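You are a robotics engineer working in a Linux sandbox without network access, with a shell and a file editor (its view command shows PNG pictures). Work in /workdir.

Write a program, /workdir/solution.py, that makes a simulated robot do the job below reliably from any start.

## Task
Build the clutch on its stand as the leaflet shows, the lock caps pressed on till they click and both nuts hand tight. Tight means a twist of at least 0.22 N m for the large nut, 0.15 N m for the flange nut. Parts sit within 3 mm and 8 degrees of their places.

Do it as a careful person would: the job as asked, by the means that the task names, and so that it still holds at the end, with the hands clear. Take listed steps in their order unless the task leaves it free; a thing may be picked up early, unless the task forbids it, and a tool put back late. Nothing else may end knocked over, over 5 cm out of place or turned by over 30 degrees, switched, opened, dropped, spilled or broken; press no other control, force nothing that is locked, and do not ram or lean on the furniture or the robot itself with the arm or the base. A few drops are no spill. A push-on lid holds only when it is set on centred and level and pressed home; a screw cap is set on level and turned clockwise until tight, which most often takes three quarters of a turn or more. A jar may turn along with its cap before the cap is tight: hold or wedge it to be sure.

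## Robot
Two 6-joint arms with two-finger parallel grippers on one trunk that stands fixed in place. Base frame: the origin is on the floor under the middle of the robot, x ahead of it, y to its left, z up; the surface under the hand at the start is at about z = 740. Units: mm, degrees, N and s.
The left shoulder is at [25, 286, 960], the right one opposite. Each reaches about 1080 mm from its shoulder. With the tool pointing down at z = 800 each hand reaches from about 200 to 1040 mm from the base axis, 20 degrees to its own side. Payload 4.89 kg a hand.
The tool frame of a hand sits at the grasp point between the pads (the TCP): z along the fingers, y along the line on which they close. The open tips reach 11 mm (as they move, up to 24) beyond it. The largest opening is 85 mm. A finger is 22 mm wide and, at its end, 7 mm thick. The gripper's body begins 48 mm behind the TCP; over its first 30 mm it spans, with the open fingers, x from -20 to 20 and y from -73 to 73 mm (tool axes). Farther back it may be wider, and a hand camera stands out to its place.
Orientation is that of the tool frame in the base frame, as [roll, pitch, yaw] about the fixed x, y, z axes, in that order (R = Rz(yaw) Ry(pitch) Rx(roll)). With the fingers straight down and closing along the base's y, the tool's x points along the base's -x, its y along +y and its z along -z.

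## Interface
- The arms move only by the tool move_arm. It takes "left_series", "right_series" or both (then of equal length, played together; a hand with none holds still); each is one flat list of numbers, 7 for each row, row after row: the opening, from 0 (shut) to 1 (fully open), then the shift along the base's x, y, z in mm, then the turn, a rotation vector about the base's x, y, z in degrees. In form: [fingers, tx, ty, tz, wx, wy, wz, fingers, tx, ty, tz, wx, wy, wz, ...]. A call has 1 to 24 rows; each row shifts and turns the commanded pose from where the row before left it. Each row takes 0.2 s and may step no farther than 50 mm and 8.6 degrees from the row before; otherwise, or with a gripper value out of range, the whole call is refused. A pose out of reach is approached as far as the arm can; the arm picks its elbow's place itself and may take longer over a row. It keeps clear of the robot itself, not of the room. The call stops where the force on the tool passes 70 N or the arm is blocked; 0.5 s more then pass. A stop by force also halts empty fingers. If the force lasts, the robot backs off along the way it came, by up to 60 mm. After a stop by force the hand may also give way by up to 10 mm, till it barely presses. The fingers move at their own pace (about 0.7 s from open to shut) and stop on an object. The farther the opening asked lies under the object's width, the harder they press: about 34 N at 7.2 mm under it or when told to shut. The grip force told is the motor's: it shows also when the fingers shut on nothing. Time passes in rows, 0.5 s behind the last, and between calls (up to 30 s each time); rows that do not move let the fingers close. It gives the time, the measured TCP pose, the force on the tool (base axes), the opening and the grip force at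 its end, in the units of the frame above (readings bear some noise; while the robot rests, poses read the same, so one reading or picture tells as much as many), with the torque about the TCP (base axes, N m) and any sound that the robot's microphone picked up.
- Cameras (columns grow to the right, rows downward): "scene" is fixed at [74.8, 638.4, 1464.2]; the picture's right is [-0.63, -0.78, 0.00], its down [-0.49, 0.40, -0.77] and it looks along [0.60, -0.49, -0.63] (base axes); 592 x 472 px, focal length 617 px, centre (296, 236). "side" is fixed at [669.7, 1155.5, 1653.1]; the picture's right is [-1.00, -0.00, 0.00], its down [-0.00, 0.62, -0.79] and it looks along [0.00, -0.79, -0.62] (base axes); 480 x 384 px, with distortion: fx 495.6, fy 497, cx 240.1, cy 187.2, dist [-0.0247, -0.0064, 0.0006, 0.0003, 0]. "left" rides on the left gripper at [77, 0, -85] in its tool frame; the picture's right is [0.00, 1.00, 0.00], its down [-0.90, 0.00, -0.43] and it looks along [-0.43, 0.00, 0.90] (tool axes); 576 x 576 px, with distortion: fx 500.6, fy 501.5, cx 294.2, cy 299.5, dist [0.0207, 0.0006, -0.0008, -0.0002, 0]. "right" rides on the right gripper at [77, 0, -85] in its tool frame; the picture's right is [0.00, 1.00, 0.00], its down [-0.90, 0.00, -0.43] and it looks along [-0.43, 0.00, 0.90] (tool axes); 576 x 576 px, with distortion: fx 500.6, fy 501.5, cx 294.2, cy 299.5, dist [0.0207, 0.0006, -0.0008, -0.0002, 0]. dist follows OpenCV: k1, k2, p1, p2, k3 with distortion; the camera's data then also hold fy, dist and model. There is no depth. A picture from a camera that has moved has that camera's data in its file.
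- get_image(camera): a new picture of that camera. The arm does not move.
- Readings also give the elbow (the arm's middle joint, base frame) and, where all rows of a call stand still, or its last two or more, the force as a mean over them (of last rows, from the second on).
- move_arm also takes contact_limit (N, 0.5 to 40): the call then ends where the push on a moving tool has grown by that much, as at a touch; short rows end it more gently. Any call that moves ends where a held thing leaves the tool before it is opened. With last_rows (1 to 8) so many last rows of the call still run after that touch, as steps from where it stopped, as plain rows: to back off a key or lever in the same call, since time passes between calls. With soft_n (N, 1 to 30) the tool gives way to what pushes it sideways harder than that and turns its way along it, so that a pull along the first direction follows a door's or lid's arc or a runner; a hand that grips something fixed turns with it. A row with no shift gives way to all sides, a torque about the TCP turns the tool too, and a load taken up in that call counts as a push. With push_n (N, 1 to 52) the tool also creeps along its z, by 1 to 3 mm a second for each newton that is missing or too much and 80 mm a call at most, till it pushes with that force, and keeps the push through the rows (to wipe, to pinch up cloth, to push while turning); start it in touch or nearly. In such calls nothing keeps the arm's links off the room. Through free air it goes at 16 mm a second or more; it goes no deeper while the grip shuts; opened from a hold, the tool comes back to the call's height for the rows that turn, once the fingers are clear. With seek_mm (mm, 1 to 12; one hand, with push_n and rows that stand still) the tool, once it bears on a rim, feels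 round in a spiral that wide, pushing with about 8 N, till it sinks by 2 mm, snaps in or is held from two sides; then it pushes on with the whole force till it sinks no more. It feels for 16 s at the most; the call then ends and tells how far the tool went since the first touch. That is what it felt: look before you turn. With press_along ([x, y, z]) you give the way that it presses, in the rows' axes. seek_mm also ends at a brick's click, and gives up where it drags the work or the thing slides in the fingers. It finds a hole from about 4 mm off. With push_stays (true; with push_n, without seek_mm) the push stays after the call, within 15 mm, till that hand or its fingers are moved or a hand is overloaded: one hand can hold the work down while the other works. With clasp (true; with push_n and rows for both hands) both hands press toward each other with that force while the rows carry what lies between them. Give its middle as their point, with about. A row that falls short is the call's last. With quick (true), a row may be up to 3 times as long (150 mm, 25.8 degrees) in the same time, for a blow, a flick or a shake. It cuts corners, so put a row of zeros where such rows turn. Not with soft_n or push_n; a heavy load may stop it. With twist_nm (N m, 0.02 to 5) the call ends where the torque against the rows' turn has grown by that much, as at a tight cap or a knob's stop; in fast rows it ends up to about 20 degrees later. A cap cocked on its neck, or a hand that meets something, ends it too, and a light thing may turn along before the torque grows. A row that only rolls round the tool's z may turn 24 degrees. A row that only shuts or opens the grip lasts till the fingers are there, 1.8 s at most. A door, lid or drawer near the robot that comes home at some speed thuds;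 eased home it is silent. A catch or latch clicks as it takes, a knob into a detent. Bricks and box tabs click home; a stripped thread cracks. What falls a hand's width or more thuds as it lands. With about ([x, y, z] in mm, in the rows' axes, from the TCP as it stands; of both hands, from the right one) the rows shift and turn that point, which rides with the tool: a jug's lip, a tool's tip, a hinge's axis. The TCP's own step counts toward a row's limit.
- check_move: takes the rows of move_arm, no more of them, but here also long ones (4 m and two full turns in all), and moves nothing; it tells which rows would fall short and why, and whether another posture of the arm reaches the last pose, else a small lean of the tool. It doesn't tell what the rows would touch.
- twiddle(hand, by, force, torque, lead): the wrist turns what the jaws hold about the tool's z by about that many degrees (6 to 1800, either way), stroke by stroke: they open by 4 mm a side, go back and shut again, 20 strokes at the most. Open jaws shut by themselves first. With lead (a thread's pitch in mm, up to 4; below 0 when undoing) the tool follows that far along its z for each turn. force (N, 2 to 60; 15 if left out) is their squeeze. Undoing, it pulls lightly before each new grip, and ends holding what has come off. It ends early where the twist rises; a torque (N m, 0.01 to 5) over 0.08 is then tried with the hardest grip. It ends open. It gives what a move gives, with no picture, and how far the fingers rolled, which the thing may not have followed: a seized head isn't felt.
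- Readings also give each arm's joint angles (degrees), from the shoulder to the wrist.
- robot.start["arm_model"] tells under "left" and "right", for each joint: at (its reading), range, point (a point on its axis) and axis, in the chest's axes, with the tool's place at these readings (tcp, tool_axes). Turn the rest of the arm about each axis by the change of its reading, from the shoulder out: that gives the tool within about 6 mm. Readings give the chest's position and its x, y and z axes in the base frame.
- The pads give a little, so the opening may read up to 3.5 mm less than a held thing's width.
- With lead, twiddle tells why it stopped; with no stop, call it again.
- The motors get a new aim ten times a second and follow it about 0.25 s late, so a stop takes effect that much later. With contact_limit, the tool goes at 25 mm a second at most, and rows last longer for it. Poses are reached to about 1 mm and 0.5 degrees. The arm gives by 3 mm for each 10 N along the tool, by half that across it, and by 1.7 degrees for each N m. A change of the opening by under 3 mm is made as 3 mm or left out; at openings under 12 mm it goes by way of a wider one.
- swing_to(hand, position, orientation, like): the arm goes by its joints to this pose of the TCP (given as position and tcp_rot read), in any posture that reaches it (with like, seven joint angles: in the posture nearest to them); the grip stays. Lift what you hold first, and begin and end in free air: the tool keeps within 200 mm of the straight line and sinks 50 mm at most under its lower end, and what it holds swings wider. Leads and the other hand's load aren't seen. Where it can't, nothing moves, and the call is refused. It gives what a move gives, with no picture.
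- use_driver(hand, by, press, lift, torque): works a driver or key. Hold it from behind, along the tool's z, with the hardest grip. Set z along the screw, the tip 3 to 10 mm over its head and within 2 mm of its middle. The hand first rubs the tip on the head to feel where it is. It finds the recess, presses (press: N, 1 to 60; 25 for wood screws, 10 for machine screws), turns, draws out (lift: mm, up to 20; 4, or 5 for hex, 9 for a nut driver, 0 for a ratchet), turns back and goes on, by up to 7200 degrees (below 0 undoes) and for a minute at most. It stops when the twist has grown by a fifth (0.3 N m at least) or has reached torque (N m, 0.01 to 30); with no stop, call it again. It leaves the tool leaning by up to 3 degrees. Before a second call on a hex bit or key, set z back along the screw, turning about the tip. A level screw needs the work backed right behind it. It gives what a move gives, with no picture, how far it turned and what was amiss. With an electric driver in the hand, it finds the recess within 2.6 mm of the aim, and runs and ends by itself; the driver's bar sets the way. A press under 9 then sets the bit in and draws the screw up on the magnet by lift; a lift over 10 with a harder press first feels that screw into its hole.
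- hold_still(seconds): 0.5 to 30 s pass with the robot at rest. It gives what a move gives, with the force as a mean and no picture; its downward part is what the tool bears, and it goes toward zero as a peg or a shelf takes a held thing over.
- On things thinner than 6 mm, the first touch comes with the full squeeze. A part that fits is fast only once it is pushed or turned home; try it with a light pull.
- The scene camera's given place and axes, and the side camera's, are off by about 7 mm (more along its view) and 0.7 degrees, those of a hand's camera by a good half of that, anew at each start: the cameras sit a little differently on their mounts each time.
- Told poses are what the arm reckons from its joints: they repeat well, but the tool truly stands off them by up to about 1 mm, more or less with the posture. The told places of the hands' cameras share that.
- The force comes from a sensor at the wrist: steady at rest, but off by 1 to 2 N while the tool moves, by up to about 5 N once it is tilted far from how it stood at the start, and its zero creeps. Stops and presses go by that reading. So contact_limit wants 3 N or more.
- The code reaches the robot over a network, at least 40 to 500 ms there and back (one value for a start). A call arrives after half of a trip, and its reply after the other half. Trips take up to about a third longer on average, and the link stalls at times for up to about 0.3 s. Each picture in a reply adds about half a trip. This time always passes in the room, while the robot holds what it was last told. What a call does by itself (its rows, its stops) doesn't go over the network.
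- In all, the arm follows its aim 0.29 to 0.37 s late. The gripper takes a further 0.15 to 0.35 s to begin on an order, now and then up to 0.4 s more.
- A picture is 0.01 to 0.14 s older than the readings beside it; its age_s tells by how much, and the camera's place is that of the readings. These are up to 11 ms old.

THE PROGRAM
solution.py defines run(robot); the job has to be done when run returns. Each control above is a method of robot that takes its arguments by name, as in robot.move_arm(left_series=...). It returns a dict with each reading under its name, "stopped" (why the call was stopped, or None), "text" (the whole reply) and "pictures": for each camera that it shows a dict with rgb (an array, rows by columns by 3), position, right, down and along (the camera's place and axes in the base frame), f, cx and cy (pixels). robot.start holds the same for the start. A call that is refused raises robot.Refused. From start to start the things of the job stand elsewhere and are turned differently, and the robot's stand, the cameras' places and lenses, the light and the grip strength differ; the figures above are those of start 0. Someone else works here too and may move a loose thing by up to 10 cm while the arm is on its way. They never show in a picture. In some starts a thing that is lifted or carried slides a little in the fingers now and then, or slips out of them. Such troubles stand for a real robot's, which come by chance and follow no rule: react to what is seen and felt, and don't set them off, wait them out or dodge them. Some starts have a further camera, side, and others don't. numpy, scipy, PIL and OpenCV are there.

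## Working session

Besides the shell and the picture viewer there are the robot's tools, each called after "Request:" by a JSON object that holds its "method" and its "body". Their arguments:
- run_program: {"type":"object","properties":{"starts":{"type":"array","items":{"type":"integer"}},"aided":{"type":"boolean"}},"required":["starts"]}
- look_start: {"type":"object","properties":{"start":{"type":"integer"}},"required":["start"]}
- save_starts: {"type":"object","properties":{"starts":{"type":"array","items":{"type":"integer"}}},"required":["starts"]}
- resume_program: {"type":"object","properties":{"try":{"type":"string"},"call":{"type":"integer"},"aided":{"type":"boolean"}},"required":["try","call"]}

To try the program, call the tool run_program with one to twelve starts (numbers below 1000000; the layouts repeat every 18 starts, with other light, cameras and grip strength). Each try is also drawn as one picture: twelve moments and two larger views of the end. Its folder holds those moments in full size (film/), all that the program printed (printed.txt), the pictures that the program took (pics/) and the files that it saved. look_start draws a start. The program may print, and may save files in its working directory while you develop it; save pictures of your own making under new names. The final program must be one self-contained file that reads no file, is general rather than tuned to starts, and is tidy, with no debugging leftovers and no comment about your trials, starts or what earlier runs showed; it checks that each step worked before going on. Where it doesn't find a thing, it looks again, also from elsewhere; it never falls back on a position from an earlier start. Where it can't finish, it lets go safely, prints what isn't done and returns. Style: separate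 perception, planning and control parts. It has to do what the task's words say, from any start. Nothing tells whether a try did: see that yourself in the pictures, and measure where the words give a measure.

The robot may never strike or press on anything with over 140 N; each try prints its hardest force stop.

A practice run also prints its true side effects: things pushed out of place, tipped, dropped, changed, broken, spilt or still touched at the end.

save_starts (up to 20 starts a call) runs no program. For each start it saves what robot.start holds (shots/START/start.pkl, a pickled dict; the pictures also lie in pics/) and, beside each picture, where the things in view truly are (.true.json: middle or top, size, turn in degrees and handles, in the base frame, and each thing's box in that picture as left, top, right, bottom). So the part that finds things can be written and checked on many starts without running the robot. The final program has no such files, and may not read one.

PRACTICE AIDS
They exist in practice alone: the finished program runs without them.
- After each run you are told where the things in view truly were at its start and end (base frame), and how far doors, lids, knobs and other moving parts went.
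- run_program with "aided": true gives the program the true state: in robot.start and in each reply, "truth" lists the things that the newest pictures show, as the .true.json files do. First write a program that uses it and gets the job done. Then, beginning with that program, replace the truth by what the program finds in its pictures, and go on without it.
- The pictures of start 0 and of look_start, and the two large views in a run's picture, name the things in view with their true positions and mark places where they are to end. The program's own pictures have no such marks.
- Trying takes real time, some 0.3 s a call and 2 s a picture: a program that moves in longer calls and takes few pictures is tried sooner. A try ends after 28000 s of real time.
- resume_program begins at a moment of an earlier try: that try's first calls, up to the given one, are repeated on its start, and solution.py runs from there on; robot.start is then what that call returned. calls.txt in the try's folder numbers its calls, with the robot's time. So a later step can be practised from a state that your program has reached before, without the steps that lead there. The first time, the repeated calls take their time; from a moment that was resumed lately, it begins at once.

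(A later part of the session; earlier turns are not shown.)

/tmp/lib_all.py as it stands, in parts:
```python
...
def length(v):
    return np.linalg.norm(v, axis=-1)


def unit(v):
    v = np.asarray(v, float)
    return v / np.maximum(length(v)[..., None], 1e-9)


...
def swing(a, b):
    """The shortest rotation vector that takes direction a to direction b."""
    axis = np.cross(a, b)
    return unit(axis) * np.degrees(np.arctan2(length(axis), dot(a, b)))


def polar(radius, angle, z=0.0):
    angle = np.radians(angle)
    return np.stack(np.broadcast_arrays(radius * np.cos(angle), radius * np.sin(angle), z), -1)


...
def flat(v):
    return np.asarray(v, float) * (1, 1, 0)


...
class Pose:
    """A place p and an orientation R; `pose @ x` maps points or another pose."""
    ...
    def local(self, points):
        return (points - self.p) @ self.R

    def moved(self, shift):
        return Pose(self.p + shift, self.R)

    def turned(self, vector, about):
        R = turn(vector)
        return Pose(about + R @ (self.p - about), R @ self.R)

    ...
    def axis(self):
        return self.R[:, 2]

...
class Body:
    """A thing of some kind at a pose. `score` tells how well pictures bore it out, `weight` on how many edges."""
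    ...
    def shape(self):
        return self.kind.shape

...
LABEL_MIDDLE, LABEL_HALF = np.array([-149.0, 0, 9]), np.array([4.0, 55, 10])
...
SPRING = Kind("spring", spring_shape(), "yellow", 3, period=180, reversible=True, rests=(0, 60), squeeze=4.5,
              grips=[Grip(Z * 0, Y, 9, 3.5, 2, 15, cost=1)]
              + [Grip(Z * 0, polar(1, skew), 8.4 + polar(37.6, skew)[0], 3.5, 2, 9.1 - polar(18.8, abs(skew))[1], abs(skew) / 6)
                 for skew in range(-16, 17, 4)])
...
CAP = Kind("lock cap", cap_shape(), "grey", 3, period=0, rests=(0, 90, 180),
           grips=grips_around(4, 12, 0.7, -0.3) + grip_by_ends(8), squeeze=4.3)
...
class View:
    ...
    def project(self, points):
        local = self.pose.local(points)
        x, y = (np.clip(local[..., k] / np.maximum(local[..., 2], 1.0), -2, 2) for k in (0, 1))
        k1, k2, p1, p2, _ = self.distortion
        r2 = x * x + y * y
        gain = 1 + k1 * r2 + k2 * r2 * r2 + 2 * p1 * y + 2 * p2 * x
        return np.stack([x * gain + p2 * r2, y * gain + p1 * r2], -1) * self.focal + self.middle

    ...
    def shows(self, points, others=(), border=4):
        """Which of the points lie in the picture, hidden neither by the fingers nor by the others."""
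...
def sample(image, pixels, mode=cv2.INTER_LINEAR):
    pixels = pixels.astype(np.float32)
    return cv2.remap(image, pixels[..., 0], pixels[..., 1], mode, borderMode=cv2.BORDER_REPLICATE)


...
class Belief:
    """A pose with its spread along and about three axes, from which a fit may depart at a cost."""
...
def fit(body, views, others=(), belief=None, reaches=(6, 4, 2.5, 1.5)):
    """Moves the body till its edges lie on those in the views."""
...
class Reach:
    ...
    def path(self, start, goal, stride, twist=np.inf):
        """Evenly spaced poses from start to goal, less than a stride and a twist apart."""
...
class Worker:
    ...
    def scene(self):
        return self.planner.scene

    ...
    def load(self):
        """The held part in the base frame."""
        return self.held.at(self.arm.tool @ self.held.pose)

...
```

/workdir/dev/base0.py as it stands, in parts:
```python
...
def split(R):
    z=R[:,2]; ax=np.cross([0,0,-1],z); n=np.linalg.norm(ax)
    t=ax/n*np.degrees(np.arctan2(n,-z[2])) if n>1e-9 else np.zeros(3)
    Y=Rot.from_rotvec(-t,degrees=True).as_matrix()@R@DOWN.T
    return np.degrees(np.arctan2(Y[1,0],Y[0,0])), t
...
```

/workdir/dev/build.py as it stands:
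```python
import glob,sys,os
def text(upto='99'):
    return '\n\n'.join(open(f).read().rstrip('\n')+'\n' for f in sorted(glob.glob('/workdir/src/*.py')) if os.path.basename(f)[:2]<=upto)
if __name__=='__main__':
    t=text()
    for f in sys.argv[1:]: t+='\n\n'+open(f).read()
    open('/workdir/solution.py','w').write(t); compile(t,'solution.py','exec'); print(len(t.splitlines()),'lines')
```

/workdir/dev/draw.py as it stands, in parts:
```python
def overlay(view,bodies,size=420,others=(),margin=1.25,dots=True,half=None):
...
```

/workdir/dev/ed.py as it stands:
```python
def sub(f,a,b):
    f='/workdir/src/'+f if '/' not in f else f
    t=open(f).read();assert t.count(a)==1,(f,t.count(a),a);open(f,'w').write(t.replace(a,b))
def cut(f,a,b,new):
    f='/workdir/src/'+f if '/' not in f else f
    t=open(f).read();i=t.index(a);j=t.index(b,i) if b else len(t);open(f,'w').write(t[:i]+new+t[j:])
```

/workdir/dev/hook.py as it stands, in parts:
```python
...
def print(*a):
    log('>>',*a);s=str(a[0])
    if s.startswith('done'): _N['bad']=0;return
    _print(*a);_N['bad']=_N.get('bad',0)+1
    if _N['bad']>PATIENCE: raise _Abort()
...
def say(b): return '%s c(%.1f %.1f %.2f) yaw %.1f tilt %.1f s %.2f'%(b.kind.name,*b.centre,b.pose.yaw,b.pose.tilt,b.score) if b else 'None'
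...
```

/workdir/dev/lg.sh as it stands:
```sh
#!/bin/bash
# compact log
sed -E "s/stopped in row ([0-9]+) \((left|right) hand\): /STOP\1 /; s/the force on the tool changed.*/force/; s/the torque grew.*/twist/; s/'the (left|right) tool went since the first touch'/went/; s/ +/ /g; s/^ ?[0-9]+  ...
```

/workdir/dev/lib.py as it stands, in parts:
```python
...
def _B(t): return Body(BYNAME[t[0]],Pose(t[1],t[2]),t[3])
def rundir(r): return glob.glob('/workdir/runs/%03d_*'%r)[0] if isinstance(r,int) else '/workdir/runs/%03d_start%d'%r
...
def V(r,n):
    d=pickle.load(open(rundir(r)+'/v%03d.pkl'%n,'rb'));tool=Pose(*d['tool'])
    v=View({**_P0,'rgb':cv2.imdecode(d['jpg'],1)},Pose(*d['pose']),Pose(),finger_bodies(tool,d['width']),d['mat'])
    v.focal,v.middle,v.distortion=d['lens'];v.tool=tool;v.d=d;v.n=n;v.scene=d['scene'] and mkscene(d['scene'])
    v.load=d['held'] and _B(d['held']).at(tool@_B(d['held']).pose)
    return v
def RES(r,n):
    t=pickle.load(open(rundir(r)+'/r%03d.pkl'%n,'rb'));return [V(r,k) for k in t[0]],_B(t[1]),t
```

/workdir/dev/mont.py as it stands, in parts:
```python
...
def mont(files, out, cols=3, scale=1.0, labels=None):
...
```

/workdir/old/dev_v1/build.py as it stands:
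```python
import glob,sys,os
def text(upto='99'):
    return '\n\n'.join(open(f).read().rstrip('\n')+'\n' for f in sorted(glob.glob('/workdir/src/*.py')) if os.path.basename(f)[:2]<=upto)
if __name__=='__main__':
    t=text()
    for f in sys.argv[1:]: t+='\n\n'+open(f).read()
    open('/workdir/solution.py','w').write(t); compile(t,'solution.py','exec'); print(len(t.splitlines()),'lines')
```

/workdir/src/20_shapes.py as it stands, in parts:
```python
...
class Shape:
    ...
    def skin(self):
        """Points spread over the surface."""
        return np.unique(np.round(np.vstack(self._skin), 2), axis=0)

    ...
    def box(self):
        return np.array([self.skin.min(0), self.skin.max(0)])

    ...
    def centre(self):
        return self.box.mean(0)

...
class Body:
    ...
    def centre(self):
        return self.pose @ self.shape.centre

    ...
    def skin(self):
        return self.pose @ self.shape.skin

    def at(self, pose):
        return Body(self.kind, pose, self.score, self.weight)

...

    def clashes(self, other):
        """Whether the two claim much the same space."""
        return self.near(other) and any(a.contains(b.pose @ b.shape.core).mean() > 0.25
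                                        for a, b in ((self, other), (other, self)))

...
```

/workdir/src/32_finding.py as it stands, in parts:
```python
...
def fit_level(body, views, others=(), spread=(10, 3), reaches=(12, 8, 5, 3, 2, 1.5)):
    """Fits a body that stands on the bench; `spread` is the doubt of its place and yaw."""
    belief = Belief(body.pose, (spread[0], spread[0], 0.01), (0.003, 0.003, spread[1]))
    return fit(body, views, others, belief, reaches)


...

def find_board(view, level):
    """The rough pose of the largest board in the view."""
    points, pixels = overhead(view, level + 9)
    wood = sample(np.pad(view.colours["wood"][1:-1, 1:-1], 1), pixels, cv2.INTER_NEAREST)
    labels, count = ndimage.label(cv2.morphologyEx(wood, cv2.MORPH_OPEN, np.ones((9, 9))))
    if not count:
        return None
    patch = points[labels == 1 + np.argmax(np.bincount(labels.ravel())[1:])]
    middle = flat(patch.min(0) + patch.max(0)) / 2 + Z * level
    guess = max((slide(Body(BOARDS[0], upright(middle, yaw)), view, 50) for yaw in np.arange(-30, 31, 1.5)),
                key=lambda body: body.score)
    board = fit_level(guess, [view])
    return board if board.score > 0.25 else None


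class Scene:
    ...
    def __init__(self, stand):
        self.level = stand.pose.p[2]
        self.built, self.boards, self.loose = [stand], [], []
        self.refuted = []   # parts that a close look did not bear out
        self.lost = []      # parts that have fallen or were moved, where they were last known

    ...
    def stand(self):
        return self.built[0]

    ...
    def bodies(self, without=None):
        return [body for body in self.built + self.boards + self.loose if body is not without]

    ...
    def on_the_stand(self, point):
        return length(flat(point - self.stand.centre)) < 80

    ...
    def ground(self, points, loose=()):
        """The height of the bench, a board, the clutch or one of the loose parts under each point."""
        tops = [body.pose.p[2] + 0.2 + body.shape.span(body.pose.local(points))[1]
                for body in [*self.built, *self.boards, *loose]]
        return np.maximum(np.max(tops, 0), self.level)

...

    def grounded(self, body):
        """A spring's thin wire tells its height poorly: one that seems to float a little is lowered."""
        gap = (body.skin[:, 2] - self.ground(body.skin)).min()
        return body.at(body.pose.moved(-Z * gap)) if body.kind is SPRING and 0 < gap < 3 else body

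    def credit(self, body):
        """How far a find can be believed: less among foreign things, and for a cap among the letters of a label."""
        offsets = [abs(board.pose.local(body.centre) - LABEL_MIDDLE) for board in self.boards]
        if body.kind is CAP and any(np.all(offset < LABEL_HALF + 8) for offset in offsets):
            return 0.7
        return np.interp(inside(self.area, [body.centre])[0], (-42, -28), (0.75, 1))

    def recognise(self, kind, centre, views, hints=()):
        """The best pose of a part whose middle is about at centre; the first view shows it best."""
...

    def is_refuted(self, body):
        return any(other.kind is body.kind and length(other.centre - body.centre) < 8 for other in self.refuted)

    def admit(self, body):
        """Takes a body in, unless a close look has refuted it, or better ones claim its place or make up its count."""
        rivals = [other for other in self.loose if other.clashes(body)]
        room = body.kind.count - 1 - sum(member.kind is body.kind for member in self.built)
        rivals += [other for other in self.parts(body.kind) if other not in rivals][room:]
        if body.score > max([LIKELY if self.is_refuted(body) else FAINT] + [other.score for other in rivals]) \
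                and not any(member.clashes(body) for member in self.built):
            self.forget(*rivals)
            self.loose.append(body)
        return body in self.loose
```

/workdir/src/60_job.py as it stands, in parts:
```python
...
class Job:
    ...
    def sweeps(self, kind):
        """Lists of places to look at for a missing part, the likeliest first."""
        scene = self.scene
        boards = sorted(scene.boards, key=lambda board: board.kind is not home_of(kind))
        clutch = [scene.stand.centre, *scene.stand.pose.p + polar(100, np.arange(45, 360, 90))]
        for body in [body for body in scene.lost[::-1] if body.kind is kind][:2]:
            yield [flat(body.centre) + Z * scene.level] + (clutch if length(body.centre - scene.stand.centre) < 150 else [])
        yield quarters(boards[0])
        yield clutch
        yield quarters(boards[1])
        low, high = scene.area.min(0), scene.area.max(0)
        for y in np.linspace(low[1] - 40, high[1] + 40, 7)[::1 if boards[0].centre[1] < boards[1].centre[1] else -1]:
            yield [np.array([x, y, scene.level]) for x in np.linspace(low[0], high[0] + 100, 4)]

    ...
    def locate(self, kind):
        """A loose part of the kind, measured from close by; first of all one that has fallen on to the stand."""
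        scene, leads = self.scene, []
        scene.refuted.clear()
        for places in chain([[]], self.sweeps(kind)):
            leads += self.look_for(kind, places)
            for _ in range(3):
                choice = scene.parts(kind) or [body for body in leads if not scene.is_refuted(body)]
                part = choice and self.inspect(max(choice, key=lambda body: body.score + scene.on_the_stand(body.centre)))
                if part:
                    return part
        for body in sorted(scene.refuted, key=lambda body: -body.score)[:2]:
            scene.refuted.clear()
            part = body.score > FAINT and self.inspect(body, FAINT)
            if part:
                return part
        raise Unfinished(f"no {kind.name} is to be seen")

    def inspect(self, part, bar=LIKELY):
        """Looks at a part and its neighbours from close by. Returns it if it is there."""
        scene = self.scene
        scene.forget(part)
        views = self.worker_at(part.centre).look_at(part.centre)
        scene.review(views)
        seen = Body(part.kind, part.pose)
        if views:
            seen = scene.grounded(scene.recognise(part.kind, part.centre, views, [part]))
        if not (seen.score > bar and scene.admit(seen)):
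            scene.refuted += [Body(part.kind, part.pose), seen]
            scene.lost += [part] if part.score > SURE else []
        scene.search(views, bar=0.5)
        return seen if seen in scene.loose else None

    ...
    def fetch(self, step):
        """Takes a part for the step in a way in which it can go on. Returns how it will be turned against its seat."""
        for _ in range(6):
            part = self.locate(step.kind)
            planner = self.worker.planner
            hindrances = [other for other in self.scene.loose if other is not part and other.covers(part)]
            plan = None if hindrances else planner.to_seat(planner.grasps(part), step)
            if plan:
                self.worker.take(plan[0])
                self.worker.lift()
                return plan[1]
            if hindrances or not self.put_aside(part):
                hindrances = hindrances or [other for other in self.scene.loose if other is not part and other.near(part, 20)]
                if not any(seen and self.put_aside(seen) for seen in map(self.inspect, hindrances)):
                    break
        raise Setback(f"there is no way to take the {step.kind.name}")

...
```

View /workdir/view/a.png

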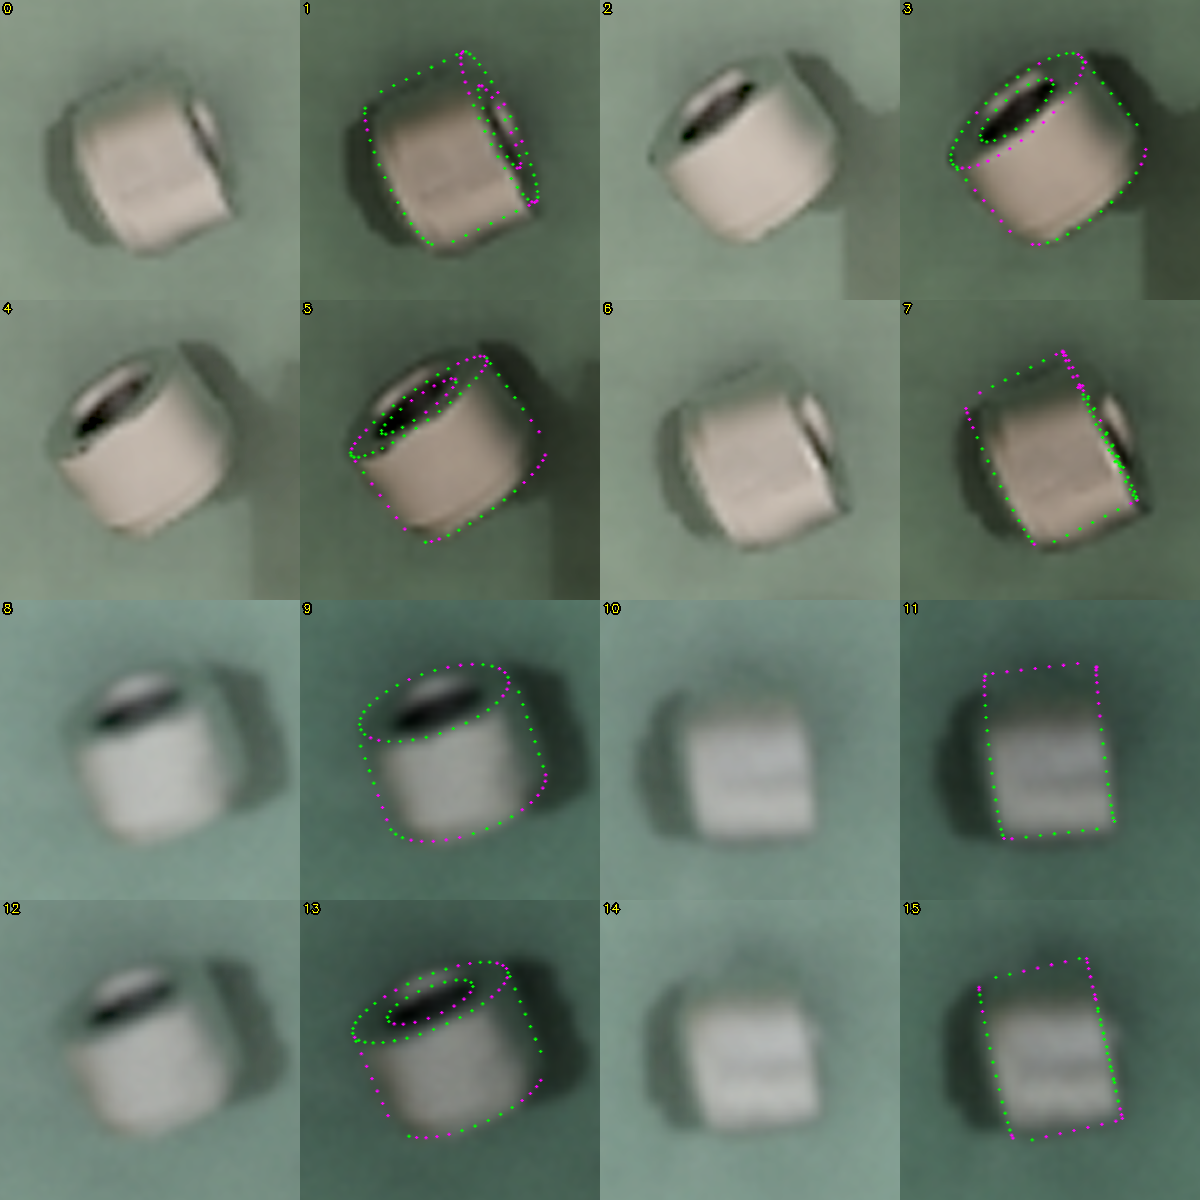

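```bash
cd /workdir; W=150 dev/lg.sh 032_start64 | awk '/STEP 8 /,/STEP 15 /' | grep -v -E "track|hold |grip " ; cat > /tmp/a.py <<'E'
from lib import *
L=[]
for d in sorted(glob.glob('/workdir/runs/0[23]*_start*')):
    r=os.path.basename(d);R=(int(r[:3]),int(r.split('start')[1].split('_')[0]))
    for f in sorted(glob.glob(d+'/r*.pkl')):
        t=pickle.load(open(f,'rb'))
        if len(t)==4 and t[1][0]=='lock cap':
            b=_B(t[1]) if False else Body(CAP,Pose(t[1][1],t[1][2]),t[1][3])
            if 45<b.pose.tilt<135 and b.score>0.4: L.append((R,t[0][0]));print(R,t[0],say(b))
pickle.dump(L,open('/tmp/lying.pkl','wb'))
E
dev/py /tmp/a.py
```

```text
688 c285 STEP 8 spring
700 c289 rec [287, 289] spring c(405.1 -440.1 743.86) yaw -145.6 tilt 59.5 s 0.77 d [-0.1 -0.22 -0.12] gap 0.7
700 c289 >> laying the spring down anew
700 c289 take spring w 9 gap 10 cost 4.2 spare 1.5 lean 0 yaw -146 held [12. 0. 20.99]
742 c305 rec [303, 305] spring c(535.6 -382.3 751.90) yaw 15.3 tilt 57.1 s 0.55 d [-0.51 -0.16 0.7 ] gap 0.2
742 c305 >> laying the spring down anew
742 c305 take spring w 46 gap 10 cost 3.6 spare 1.5 lean 0 yaw 105 held [-9. -0. 18.34]
790 c322 rec [320, 322] spring c(546.2 -381.2 752.05) yaw 165.7 tilt 0.0 s 0.53 d [-0.57 0.6 -0.11] gap 0.3
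790 c322 take spring w 46 gap 10 cost 0.6 spare 1.5 lean 0 yaw -104 held [-0. 0. 18.34]
819 c335 inserted [0.12 0.28 0.01] F [-0.1 -0.6 -0.6]
830 c341 rec [339, 341] spring c(467.9 2.3 797.25) yaw 137.6 tilt 0.0 s 0.61 d [-0.31 -0.07 -0.06] gap 16.8
830 c341 STEP 9 spring
841 c345 rec [343, 345] spring c(359.9 -364.9 753.35) yaw 164.7 tilt 0.0 s 0.64 d [-0.01 -0.12 0.79] gap 1.6
841 c345 take spring w 9 gap 10 cost 2.5 spare 0.7 lean 5 yaw -15 held [-1.5 -0. 21.75]
871 c357 inserted [0.48 0.23 0.31] F [0. -0.9 0.3]
884 c363 rec [361, 363] spring c(510.4 15.8 797.62) yaw 77.5 tilt 0.0 s 0.61 d [-0.05 0.01 0.31] gap 17.2
884 c363 STEP 10 spring
894 c367 rec [365, 367] spring c(388.0 -230.7 752.10) yaw 89.5 tilt 0.0 s 0.59 d [-0.01 0.1 -0.6 ] gap 0.4
894 c367 take spring w 46 gap 10 cost 1.0 spare 1.5 lean 0 yaw -5 held [0. 0. 18.35]
925 c380 inserted [0.75 0.87 2.36] F [0.1 -0.8 0.4]
937 c386 rec [384, 386] spring c(478.1 45.3 798.13) yaw 17.9 tilt 0.0 s 0.61 d [0.26 -0.15 0.82] gap 17.7
937 c386 STEP 11 retaining ring
951 c391 rec [389, 391] retaining ring c(399.8 427.4 751.04) yaw 71.2 tilt 1.0 s 0.67 d [0.45 0.24 0.14] gap -2.0
951 c391 take retaining ring w 2 gap 10 cost 0.4 spare 2.4 lean 5 yaw 41 held [0. -51. 22.92]
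979 c403 inserted [0.42 0.17 -0.42] F [-1.2 0.3 0.8]
990 c409 rec [407, 409] retaining ring c(485.2 21.4 797.74) yaw 128.7 tilt 0.0 s 0.76 d [-0.06 0.23 -0.07] gap -39.4
990 c409 STEP 12 lock cap
1005 c414 rec [412, 414] lock cap c(400.9 -285.0 751.82) yaw 84.2 tilt 0.0 s 0.69 d [-0.01 -0.11 0.07] gap 0.6
1005 c414 take lock cap w 12 gap 10 cost 0.0 spare 1.0 lean 0 yaw -6 held [-0. 0.01 23.8 ]
1042 c427 inserted [0.39 0.42 3.79] F [0. -0.6 1.4]
1053 c433 rec [431, 433] lock cap c(459.0 55.7 800.24) yaw -68.6 tilt 0.0 s 0.80 d [0.57 0.13 1.13] gap -4.9
1063 c436 send {'push_n': 16} p [460.51 54.64 827.52] roll -0.0 F [-2.6 -3.2 14.6] T [0.03 0.09 0.01] w 0.0 {'heard': 'snap'}
1072 c441 rec [439, 441] lock cap c(458.8 55.5 798.76) yaw -84.4 tilt 0.0 s 0.81 d [0.29 0.12 -0.35] gap -6.4
1072 c441 STEP 13 lock cap
1083 c445 rec [443, 445] lock cap c(355.9 -145.4 751.96) yaw 109.3 tilt 0.0 s 0.70 d [0.04 -0.63 0.38] gap 0.7
1083 c445 take lock cap w 12 gap 10 cost 0.7 spare 1.0 lean 0 yaw 19 held [0. 0.01 23.8 ]
1114 c458 inserted [0.23 0.1 3.71] F [0.5 -0.6 0.6]
1125 c464 rec [462, 464] lock cap c(469.9 -18.9 799.93) yaw 179.6 tilt 0.0 s 0.70 d [0.65 0.09 0.82] gap -5.2
1137 c468 send {'push_n': 16} p [470.11 -17.76 827.62] roll -52.2 F [-3.1 -2.4 15.3] T [-0.07 0.06 0.02] w 0.0 {'heard': 'snap'}
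1148 c473 rec [471, 473] lock cap c(469.4 -19.1 798.76) yaw -118.2 tilt 0.0 s 0.69 d [0.35 0.07 -0.34] gap -6.4
1148 c473 STEP 14 lock cap
1157 c477 rec [475, 477] lock cap c(606.7 -135.3 742.91) yaw 85.8 tilt 90.0 s 0.56 d [0.84 0.02 -0.95] gap -1.7
1157 c477 >> laying the lock cap down anew
1157 c477 take lock cap w 12 gap 10 cost 2.8 spare 2.5 lean 0 yaw -94 held [-10.5 -0. 20.01]
1204 c494 rec [492, 494] lock cap c(606.6 -96.9 742.44) yaw 107.2 tilt 0.0 s 0.82 d [-0.79 3.43 -1.43] gap -0.2
1204 c494 take lock cap w 12 gap 10 cost 0.0 spare 1.0 lean 0 yaw 17 held [0. 0.01 23.8 ]
1224 c502 send {} p [554.81 -14.46 868.92] roll -5.0 F [-0.1 -1.1 -0.3] T [0.15 -0.02 0. ] w 6.9 STOP6 the held thing left the tool; the commanded pos
1224 c502 >> the lock cap has slipped from the fingers
1236 c508 rec [506, 508] lock cap c(528.6 24.3 796.31) yaw 6.2 tilt 0.0 s 0.27 d [-0. -3.05 -2.8 ] gap 0.7
1297 c520 rec [518, 520] lock cap c(492.7 27.8 794.97) yaw 46.7 tilt 90.0 s 0.56 d [0.3 -0.55 3.29] gap 3.1
1297 c520 >> there is no way to take the lock cap
1310 c525 rec [523, 525] lock cap c(528.4 24.3 796.65) yaw 79.2 tilt 2.7 s 0.31 d [-0.14 -3.09 -2.46] gap 0.7
1321 c530 rec [527, 530] lock cap c(491.9 27.8 797.59) yaw 37.4 tilt 90.5 s 0.42 d [-0.81 0.03 2.62] gap 5.7
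1332 c534 rec [532, 534] lock cap c(567.4 -90.1 744.96) yaw 26.0 tilt 90.0 s 0.56 d [-1.59 1.85 2.36] gap 0.4
1332 c534 >> laying the lock cap down anew
1332 c534 take lock cap w 12 gap 10 cost 2.1 spare 0.9 lean 10 yaw 26 held [3. -0. 21.72]
1369 c549 rec [547, 549] lock cap c(562.1 -97.4 742.32) yaw -110.6 tilt 0.0 s 0.71 d [-4.92 -4.99 -3.52] gap -0.3
1369 c549 take lock cap w 12 gap 10 cost 0.0 spare 1.0 lean 0 yaw 24 held [0.01 -0.01 23.8 ]
1399 c562 inserted [-0.1 0.24 3.84] F [-0.3 -0.6 1.2]
1410 c568 rec [566, 568] lock cap c(529.0 27.8 799.83) yaw -114.0 tilt 0.0 s 0.77 d [0.57 0.37 0.72] gap -5.3
1419 c571 send {'push_n': 16} p [527.61 27.24 827.52] roll 66.5 F [-2.8 -3.1 16.5] T [-0.02 0.13 0.02] w 0.0 {'heard': 'snap'}
1429 c576 rec [574, 576] lock cap c(528.7 27.5 798.28) yaw -97.5 tilt 0.0 s 0.78 d [0.39 0.29 -0.83] gap -6.9
1429 c576 STEP 15 spacer
(24, 14) [502, 504] lock cap c(495.82 -304.21 744.36) yaw -178.9 tilt 90.0 s 0.42
(24, 14) [506, 508] lock cap c(496.79 -124.27 746.38) yaw -179.5 tilt 79.8 s 0.45
(24, 14) [519, 521] lock cap c(549.82 326.18 752.36) yaw -2.2 tilt 93.6 s 0.41
(24, 14) [523, 525] lock cap c(555.52 310.53 753.12) yaw 176.6 tilt 90.0 s 0.43
(24, 14) [567, 569] lock cap c(553.19 283.75 758.75) yaw -179.0 tilt 90.0 s 0.43
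(24, 14) [579, 581] lock cap c(551.84 328.55 752.81) yaw 89.6 tilt 90.0 s 0.45
(24, 14) [607, 609] lock cap c(548.39 291.17 753.82) yaw 177.8 tilt 80.6 s 0.43
(24, 14) [647, 649] lock cap c(551.42 305.33 751.15) yaw 88.2 tilt 90.0 s 0.42
(24, 14) [659, 661] lock cap c(551.71 312.94 756.43) yaw 88.0 tilt 90.0 s 0.42
(24, 14) [679, 681] lock cap c(556.03 321.30 755.92) yaw 178.3 tilt 90.0 s 0.45
(24, 14) [695, 697] lock cap c(470.51 360.06 753.97) yaw 91.6 tilt 90.0 s 0.44
(24, 14) [699, 701] lock cap c(549.92 267.31 752.92) yaw 1.1 tilt 78.7 s 0.42
(24, 14) [742, 744] lock cap c(555.67 -262.01 754.67) yaw -178.1 tilt 90.0 s 0.46
(24, 14) [746, 748] lock cap c(552.14 -299.24 752.20) yaw -178.4 tilt 128.9 s 0.46
(24, 14) [758, 760] lock cap c(550.85 -309.28 754.67) yaw -0.5 tilt 76.1 s 0.42
(24, 14) [766, 768] lock cap c(549.39 -274.92 751.83) yaw 179.5 tilt 85.5 s 0.42
(24, 14) [787, 789] lock cap c(550.93 316.63 754.97) yaw -1.9 tilt 77.8 s 0.41
(24, 14) [791, 793] lock cap c(549.18 311.85 752.75) yaw -2.3 tilt 93.2 s 0.40
(24, 14) [799, 801] lock cap c(553.29 282.90 761.98) yaw 178.8 tilt 90.0 s 0.49
(24, 14) [824, 826] lock cap c(556.02 -249.71 757.56) yaw -178.4 tilt 90.0 s 0.45
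(24, 14) [832, 834] lock cap c(475.11 -243.16 747.23) yaw 91.3 tilt 90.0 s 0.46
(24, 14) [849, 851] lock cap c(496.64 482.30 744.93) yaw -179.9 tilt 77.9 s 0.44
(24, 14) [853, 855] lock cap c(476.26 355.07 746.23) yaw 91.1 tilt 90.0 s 0.44
(24, 14) [883, 885] lock cap c(549.92 269.28 753.55) yaw 0.2 tilt 77.4 s 0.41
(24, 14) [887, 889] lock cap c(555.06 292.49 754.08) yaw 176.4 tilt 90.0 s 0.44
(24, 14) [895, 897] lock cap c(496.27 279.06 748.20) yaw 178.5 tilt 90.0 s 0.40
(24, 14) [899, 901] lock cap c(473.99 380.14 746.34) yaw -90.1 tilt 93.5 s 0.40
(24, 14) [903, 905] lock cap c(471.90 429.38 751.13) yaw 177.8 tilt 83.8 s 0.46
(24, 14) [936, 938] lock cap c(550.92 -263.40 754.43) yaw 1.6 tilt 80.0 s 0.44
(25, 17) [90, 92] lock cap c(510.75 -111.50 744.09) yaw -82.8 tilt 90.0 s 0.53
(25, 17) [118, 120] lock cap c(510.64 -111.54 743.26) yaw -83.7 tilt 90.0 s 0.55
(25, 17) [130, 132] lock cap c(453.01 -264.72 753.80) yaw 0.1 tilt 97.9 s 0.42
(25, 17) [151, 153] lock cap c(669.11 589.51 745.53) yaw 1.5 tilt 90.0 s 0.48
(25, 17) [164, 166] lock cap c(863.92 -4.94 748.58) yaw 7.8 tilt 70.0 s 0.44
(25, 17) [181, 183] lock cap c(850.63 210.52 747.50) yaw -98.3 tilt 85.2 s 0.41
(25, 17) [185, 187] lock cap c(837.64 215.96 745.90) yaw 106.4 tilt 83.9 s 0.43
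(25, 17) [206, 208] lock cap c(448.93 -309.97 751.88) yaw 0.6 tilt 93.1 s 0.41
(25, 17) [218, 220] lock cap c(452.95 -300.11 751.98) yaw 173.7 tilt 90.0 s 0.42
(25, 17) [238, 240] lock cap c(451.24 -275.65 752.78) yaw -2.1 tilt 77.5 s 0.48
(25, 17) [246, 248] lock cap c(510.67 -111.26 743.76) yaw -83.8 tilt 90.0 s 0.54
(25, 17) [258, 260] lock cap c(511.08 -111.39 743.19) yaw -86.7 tilt 90.0 s 0.56
(25, 9) [102, 104] lock cap c(514.55 -256.02 753.97) yaw -5.7 tilt 68.6 s 0.41
(25, 9) [122, 124] lock cap c(514.82 -241.98 751.58) yaw -5.5 tilt 72.8 s 0.42
(25, 9) [126, 128] lock cap c(610.45 -424.60 743.55) yaw -99.0 tilt 90.0 s 0.56
(26, 10) [157, 159] lock cap c(606.33 -135.07 744.91) yaw 86.5 tilt 90.0 s 0.62
(26, 13) [88, 90] lock cap c(678.52 -267.51 754.65) yaw 151.5 tilt 90.0 s 0.59
(26, 5) [109, 111] lock cap c(525.33 -163.39 745.19) yaw -64.6 tilt 90.0 s 0.47
(26, 5) [113, 115] lock cap c(525.56 -163.48 744.96) yaw 119.5 tilt 90.0 s 0.52
(26, 5) [117, 119] lock cap c(525.91 -163.90 744.53) yaw -60.9 tilt 85.1 s 0.54
(27, 44) [514, 516] lock cap c(364.38 -275.16 745.41) yaw -175.5 tilt 90.0 s 0.52
(27, 44) [548, 550] lock cap c(420.51 -260.77 755.35) yaw -91.2 tilt 90.0 s 0.52
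(27, 44) [552, 554] lock cap c(420.47 -260.93 755.10) yaw -89.9 tilt 90.0 s 0.56
(28, 41) [486, 488] lock cap c(541.18 -148.52 744.57) yaw 132.7 tilt 90.0 s 0.57
(28, 41) [530, 532] lock cap c(681.84 -232.72 754.89) yaw 91.7 tilt 90.0 s 0.62
(28, 52) [435, 437] lock cap c(450.30 -424.39 744.81) yaw -91.3 tilt 90.0 s 0.57
(30, 45) [457, 459] lock cap c(610.13 -423.78 742.88) yaw -93.4 tilt 95.8 s 0.53
(30, 49) [459, 461] lock cap c(605.96 -316.00 754.72) yaw -75.6 tilt 90.0 s 0.61
(30, 53) [457, 459] lock cap c(511.39 -109.65 745.15) yaw -84.9 tilt 92.9 s 0.52
(32, 58) [514, 516] lock cap c(541.57 -98.33 746.64) yaw -62.5 tilt 90.0 s 0.53
(32, 58) [518, 520] lock cap c(541.07 -98.88 744.02) yaw 117.4 tilt 90.0 s 0.55
(32, 58) [552, 554] lock cap c(542.24 -98.46 745.39) yaw 120.0 tilt 90.0 s 0.52
(32, 58) [556, 558] lock cap c(542.47 -98.78 745.81) yaw -58.3 tilt 85.6 s 0.53
(32, 59) [471, 473] lock cap c(541.96 -148.80 743.76) yaw -46.6 tilt 90.0 s 0.58
(32, 59) [483, 485] lock cap c(542.57 -149.47 743.67) yaw -48.5 tilt 81.4 s 0.59
(32, 59) [494, 496] lock cap c(542.23 -149.41 744.07) yaw -47.8 tilt 80.2 s 0.62
(32, 64) [475, 477] lock cap c(606.70 -135.29 742.91) yaw 85.8 tilt 90.0 s 0.56
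(32, 64) [518, 520] lock cap c(492.74 27.77 794.97) yaw 46.7 tilt 90.0 s 0.56
(32, 64) [527, 530] lock cap c(491.93 27.80 797.59) yaw 37.4 tilt 90.5 s 0.42
(32, 64) [532, 534] lock cap c(567.36 -90.06 744.96) yaw 26.0 tilt 90.0 s 0.56
```

```bash
cd /workdir; cat > /tmp/a.py <<'E'
from lib import *
from lib import _B
def ends(b,v):
    out=[]
    gray=np.float32(v.rgb).mean(2)
    for z,n in ((0,-1),(8,1)):
        c=n*b.pose.axis@unit(v.pose.p-b.centre)
        if c>0.1:
            disc=b.pose@np.vstack([polar(r,np.arange(0,360,30),z) for r in (0,1,2,3)])
            d=sample(gray,v.project(disc)[None])[0];m=sample(gray,v.project(b.pose@b.shape.core)[None])[0]
            out.append('%s c%.2f r%.2f'%('open' if z==0 else 'shut',c,d.min()/np.median(m)))
    return ' '.join(out) or '-'
for R,n in pickle.load(open('/tmp/lying.pkl','rb')):
    try: vs,b,t=RES(R,n)
    except Exception as e: 
        d=glob.glob('/workdir/runs/%03d_start%d*'%R);print(d);continue
    if b.score>0.45: print(R,n,'%.2f'%b.score,' | '.join(ends(b,v) for v in vs))
E
dev/py /tmp/a.py
```

```text
(24, 14) 742 0.46 - | shut c0.44 r0.39
(24, 14) 746 0.46 open c0.24 r1.01 | open c0.61 r0.36
(24, 14) 799 0.49 - | shut c0.45 r0.41
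(24, 14) 832 0.46 - | open c0.43 r0.69
(24, 14) 903 0.46 open c0.14 r0.38 | shut c0.50 r0.93
(25, 17) 90 0.53 - | shut c0.39 r0.48
(25, 17) 118 0.55 shut c0.11 r0.47 | shut c0.39 r0.49
(25, 17) 151 0.48 shut c0.28 r0.60 | open c0.26 r1.10
(25, 17) 238 0.48 open c0.22 r0.88 | shut c0.29 r0.32
(25, 17) 246 0.54 shut c0.11 r0.45 | shut c0.39 r0.48
(25, 17) 258 0.56 shut c0.39 r0.48 | shut c0.13 r0.45
(25, 9) 126 0.56 open c0.41 r0.46 | -
(26, 10) 157 0.62 shut c0.44 r0.47 | open c0.13 r0.31
(26, 13) 88 0.59 shut c0.38 r0.73 | shut c0.17 r0.67
(26, 5) 109 0.47 - | open c0.38 r0.14
(26, 5) 113 0.52 shut c0.39 r0.17 | shut c0.11 r0.49
(26, 5) 117 0.54 - | open c0.30 r0.14
(27, 44) 514 0.52 - | shut c0.42 r0.02
(27, 44) 548 0.52 - | open c0.42 r0.04
(27, 44) 552 0.56 open c0.43 r0.01 | -
(28, 41) 486 0.57 shut c0.19 r0.34 | shut c0.33 r0.07
(28, 41) 530 0.62 - | shut c0.43 r0.68
(28, 52) 435 0.57 open c0.37 r0.29 | open c0.15 r0.26
(30, 45) 457 0.53 open c0.17 r0.38 | open c0.48 r0.36
(30, 49) 459 0.61 open c0.38 r0.04 | open c0.13 r0.60
(30, 53) 457 0.52 shut c0.34 r0.46 | -
(32, 58) 514 0.53 - | open c0.40 r0.09
(32, 58) 518 0.55 shut c0.41 r0.12 | -
(32, 58) 552 0.52 - | shut c0.39 r0.10
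(32, 58) 556 0.53 open c0.33 r0.07 | -
(32, 59) 471 0.58 open c0.19 r0.30 | open c0.33 r0.06
(32, 59) 483 0.59 open c0.21 r0.00 | -
(32, 59) 494 0.62 open c0.18 r0.01 | -
(32, 64) 475 0.56 open c0.38 r0.11 | open c0.14 r0.34
(32, 64) 518 0.56 - | open c0.43 r0.32
(32, 64) 532 0.56 open c0.43 r0.07 | -
```

```bash
cd /workdir; cat > /tmp/a.py <<'E'
from lib import *
T=[((25,17),90),((25,9),126),((26,10),157),((26,13),88),((26,5),109),((26,5),113),((27,44),514),((27,44),548),((28,41),486),((28,41),530),((28,52),435),((30,45),457),((30,49),459),((30,53),457),((32,58),514),((32,58),518),((32,58),552),((32,59),471),((32,59),483),((32,64),475),((32,64),518),((32,64),532)]
pickle.dump(T,open('/tmp/lying2.pkl','wb'))
ims=[];labs=[]
for R,n in T:
    vs,b,t=RES(R,n)
    v=max(vs,key=lambda v:abs(b.pose.axis@unit(v.pose.p-b.centre)))
    c=b.pose.axis@unit(v.pose.p-b.centre);z=8*(c>0)
    gray=np.float32(v.rgb).mean(2)
    g=sample(gray,v.project(b.pose@polar(np.array([0,1,2,3,4.7])[:,None],np.arange(0,360,30),z)))
    lab='%d_%d %s %.2f'%(*R,'shut' if z else 'open',g[:4].min()/np.median(g[4]))
    ims.append(np.uint8(255*(overlay(v,[b],170,dots=False,margin=1.4)/255.)**0.7));labs.append(lab)
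mont(ims,'/workdir/view/a.png',6,labels=labs)
E
dev/py /tmp/a.py
```

```text
(no output)
```

View /workdir/view/a.png

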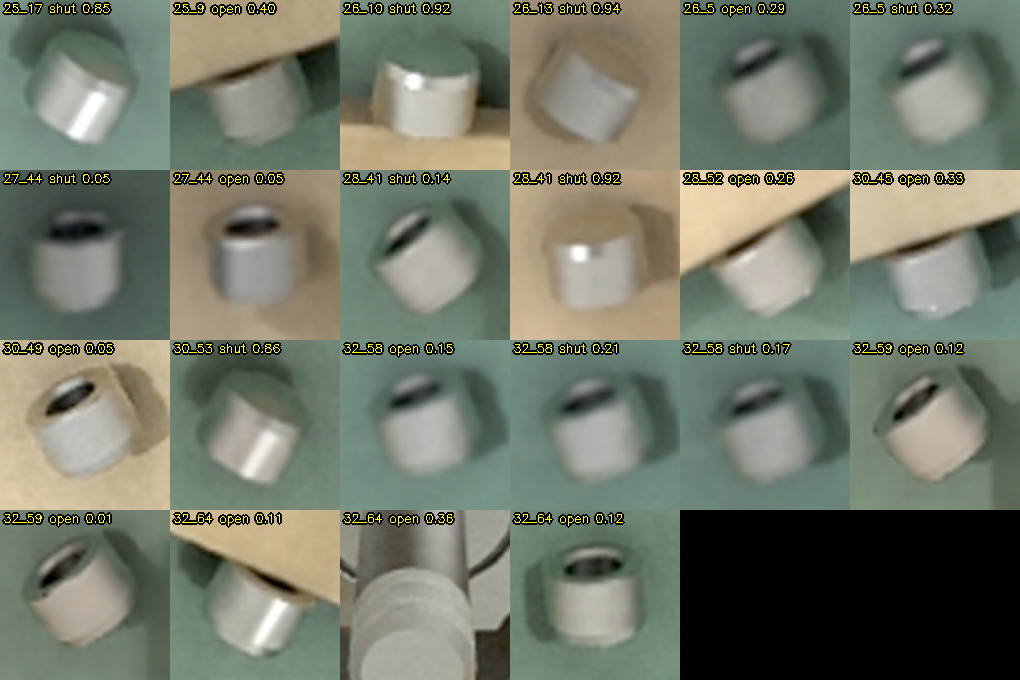

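```bash
cd /workdir; cat > /tmp/a.py <<'E'
from ed import *
cut('32_finding.py','    def grounded(self, body):','    def credit(self','''    def corrected(self, body, views):
        """Sets right what edges tell poorly: the height of a thin spring, and the height and way of a shiny lying cap."""
        if body.kind is SPRING:
            gap = (body.skin[:, 2] - self.ground(body.skin)).min()
            return body.at(body.pose.moved(-Z * gap)) if 0 < gap < 3 else body
        if body.kind is not CAP or abs(body.pose.tilt - 90) > 20:
            return body
        others = self.bodies(body)
        if is_end_for_end(body, views, others):
            body = body.at(body.pose.turned(Z * 180, body.centre))
        gap = body.centre[2] - CAP.shape.box[1, 0] - self.ground(body.centre[None])[0]
        if abs(gap) > 3.5 or self.on_the_stand(body.centre):
            return body
        pose = body.pose.turned(swing(body.pose.axis, unit(flat(body.pose.axis))), body.centre).moved(-Z * gap)
        return body.at(fit_level(body.at(pose), views, others, (1, 5), (4, 2.5, 1.5)).pose)

''')
sub('32_finding.py','''def find_board(view, level):''','''def is_end_for_end(cap, views, others):
    """Whether the cap's hole, which shows dark, is at the other end than its pose says."""
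    def facing(view):
        return cap.pose.axis @ unit(view.pose.p - cap.centre)

    for view in sorted(views, key=lambda view: -abs(facing(view))):
        top = facing(view) > 0
        face = cap.pose @ polar(np.array([[0], [1], [2], [3], [4.7]]), np.arange(0, 360, 30), top * CAP.shape.box[1, 2])
        if abs(facing(view)) > 0.18 and view.shows(face[3], others).all():
            light = sample(view.rgb, view.project(face)).mean(2)
            return (light[:4].min() < 0.6 * np.median(light[4])) == top
    return False


def find_board(view, level):''')
sub('60_job.py','scene.grounded(scene.recognise(part.kind, part.centre, views, [part]))','scene.corrected(scene.recognise(part.kind, part.centre, views, [part]), views)')
sub('32_finding.py','''        self.lost = []  ''','''        self.suspect = []   # parts that there was no way to take
        self.lost = []  ''')
sub('32_finding.py','''        """How far a find can be believed: less among foreign things, and for a cap among the letters of a label."""
        offsets = [abs(board.pose.local(body.centre) - LABEL_MIDDLE) for board in self.boards]
        if body.kind is CAP and any(np.all(offset < LABEL_HALF + 8) for offset in offsets):
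            return 0.7''','''        """How far a find can be believed: less if suspect, among foreign things, or a cap among a label's letters."""
        offsets = [abs(board.pose.local(body.centre) - LABEL_MIDDLE) for board in self.boards]
        if body.is_among(self.suspect) or body.kind is CAP and any(np.all(off < LABEL_HALF + 8) for off in offsets):
            return 0.7''')
cut('32_finding.py','    def is_refuted(self','    def admit(self','')
sub('32_finding.py','self.is_refuted(body)','body.is_among(self.refuted)')
sub('60_job.py','scene.is_refuted(body)','body.is_among(scene.refuted)')
sub('20_shapes.py','''    def clashes(self, other):''','''    def is_among(self, others):
        return any(other.kind is self.kind and length(other.centre - self.centre) < 8 for other in others)

    def clashes(self, other):''')
sub('60_job.py','''map(self.inspect, hindrances)):
                    break''','''map(self.inspect, hindrances)):
                    self.scene.suspect.append(part)
                    break''')
sub('60_job.py','''clutch = [scene.stand.centre, *scene.stand.pose.p + polar(100, np.arange(45, 360, 90))]''','''clutch = [*scene.stand.pose.p + polar(100, np.arange(45, 360, 90)), scene.stand.centre]''')
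E
dev/py /tmp/a.py; cat > /tmp/b.py <<'E'
from lib import *
ims=[];labs=[]
for R,n in pickle.load(open('/tmp/lying2.pkl','rb'))+[((32,58),556),((32,59),494)]:
    vs,b,t=RES(R,n);sc=vs[-1].scene;sc.loose=[x for x in sc.loose if not x.clashes(b)]
    c=sc.corrected(b,vs)
    h=''
    for k in range(n+5,n+10):
        f=rundir(R)+'/r%03d.pkl'%k
        if os.path.exists(f) and len(pickle.load(open(f,'rb')))==2:
            hb=RES(R,k)[1];h='hold along %.1f %.1f'%((hb.centre-b.centre)@b.pose.axis,(hb.centre-c.centre)@b.pose.axis)
    for k in range(n+4,n+8):
        if os.path.exists(rundir(R)+'/v%03d.pkl'%k) and V(R,k).d['why'][0]=='take':
            v=V(R,k)
            for x in (b,c):
                s=fit(x,[v],sc.bodies(),Belief(x.pose,(2,2,.01),(.01,.01,3)));h+=' last %.1f s%.2f'%(length(s.centre-x.centre),s.score)
            break
    print(R,n,'flip' if b.pose.axis@c.pose.axis<0 else '    ',c.centre-b.centre,h)
    v=max(vs,key=lambda v:abs(b.pose.axis@unit(v.pose.p-b.centre)))
    ims.append(overlay(v,[c],170,margin=1.4));labs.append('%d_%d'%R)
mont(ims,'/workdir/view/a.png',6,labels=labs)
E
dev/py /tmp/b.py
```

```text
(25, 17) 90      [ 0.15 -0.28  0.88] 
(25, 9) 126      [-0.22  0.12  1.84] hold along -1.6 -1.5 last 1.3 s0.58 last 0.2 s0.58
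(26, 10) 157      [-0.1   0.02  0.79] hold along -0.7 -0.7 last 0.5 s0.63 last 0.4 s0.62
(26, 13) 88      [ 0.08 -0.2  -0.66] hold along -0.1 0.0 last 0.5 s0.59 last 0.8 s0.60
(26, 5) 109      [0.13 0.29 1.18] 
(26, 5) 113 flip [0.06 0.17 1.41] 
(27, 44) 514 flip [0.2  0.38 1.05] hold along -0.7 -0.4 last 0.7 s0.38 last 0.3 s0.36
(27, 44) 548      [-0.01 -0.1  -0.3 ] 
(28, 41) 486 flip [0.07 0.26 1.59] hold along -0.9 -1.0 last 1.4 s0.39 last 0.6 s0.48
(28, 41) 530      [ 0.01 -0.02 -0.14] hold along -0.7 -0.7 last 0.2 s0.59 last 0.2 s0.59
(28, 52) 435      [-0.19  0.28  1.45] hold along -1.9 -1.6 last 0.9 s0.66 last 0.6 s0.66
(30, 45) 457      [-0.39  0.01  2.41] hold along -1.3 -1.0 last 1.2 s0.51 last 0.3 s0.64
(30, 49) 459      [ 0.01 -0.03 -0.19] hold along -0.1 -0.1 last 0.1 s0.64 last 0.1 s0.64
(30, 53) 457      [ 0.37 -0.7   1.51] hold along -0.8 -1.4 last 0.3 s0.60 last 0.2 s0.64
(32, 58) 514      [ 0.   -0.1  -0.71] 
(32, 58) 518 flip [0.34 0.21 1.91] hold along -0.8 -0.8 last 1.1 s0.52 last 0.4 s0.53
(32, 58) 552 flip [0.13 0.15 0.54] 
(32, 59) 471      [-0.15  0.57  2.18]  last 2.1 s0.71 last 0.5 s0.69
(32, 59) 483      [-1.38  0.45  2.26]  last 2.3 s0.49 last 1.3 s0.70
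(32, 64) 475      [-0.45 -0.17  1.69] hold along -1.6 -1.4 last 1.1 s0.64 last 0.3 s0.64
(32, 64) 518      [0. 0. 0.] 
(32, 64) 532      [-0.03  0.09 -0.35] hold along 0.2 0.2 last 0.3 s0.60 last 0.4 s0.61
(32, 58) 556      [-0.11  0.12  0.12] hold along -1.3 -1.1 last 0.3 s0.54 last 0.4 s0.63
(32, 59) 494      [-0.75  0.88  1.87] hold along -2.8 -2.0 last 1.5 s0.49 last 0.7 s0.71
```

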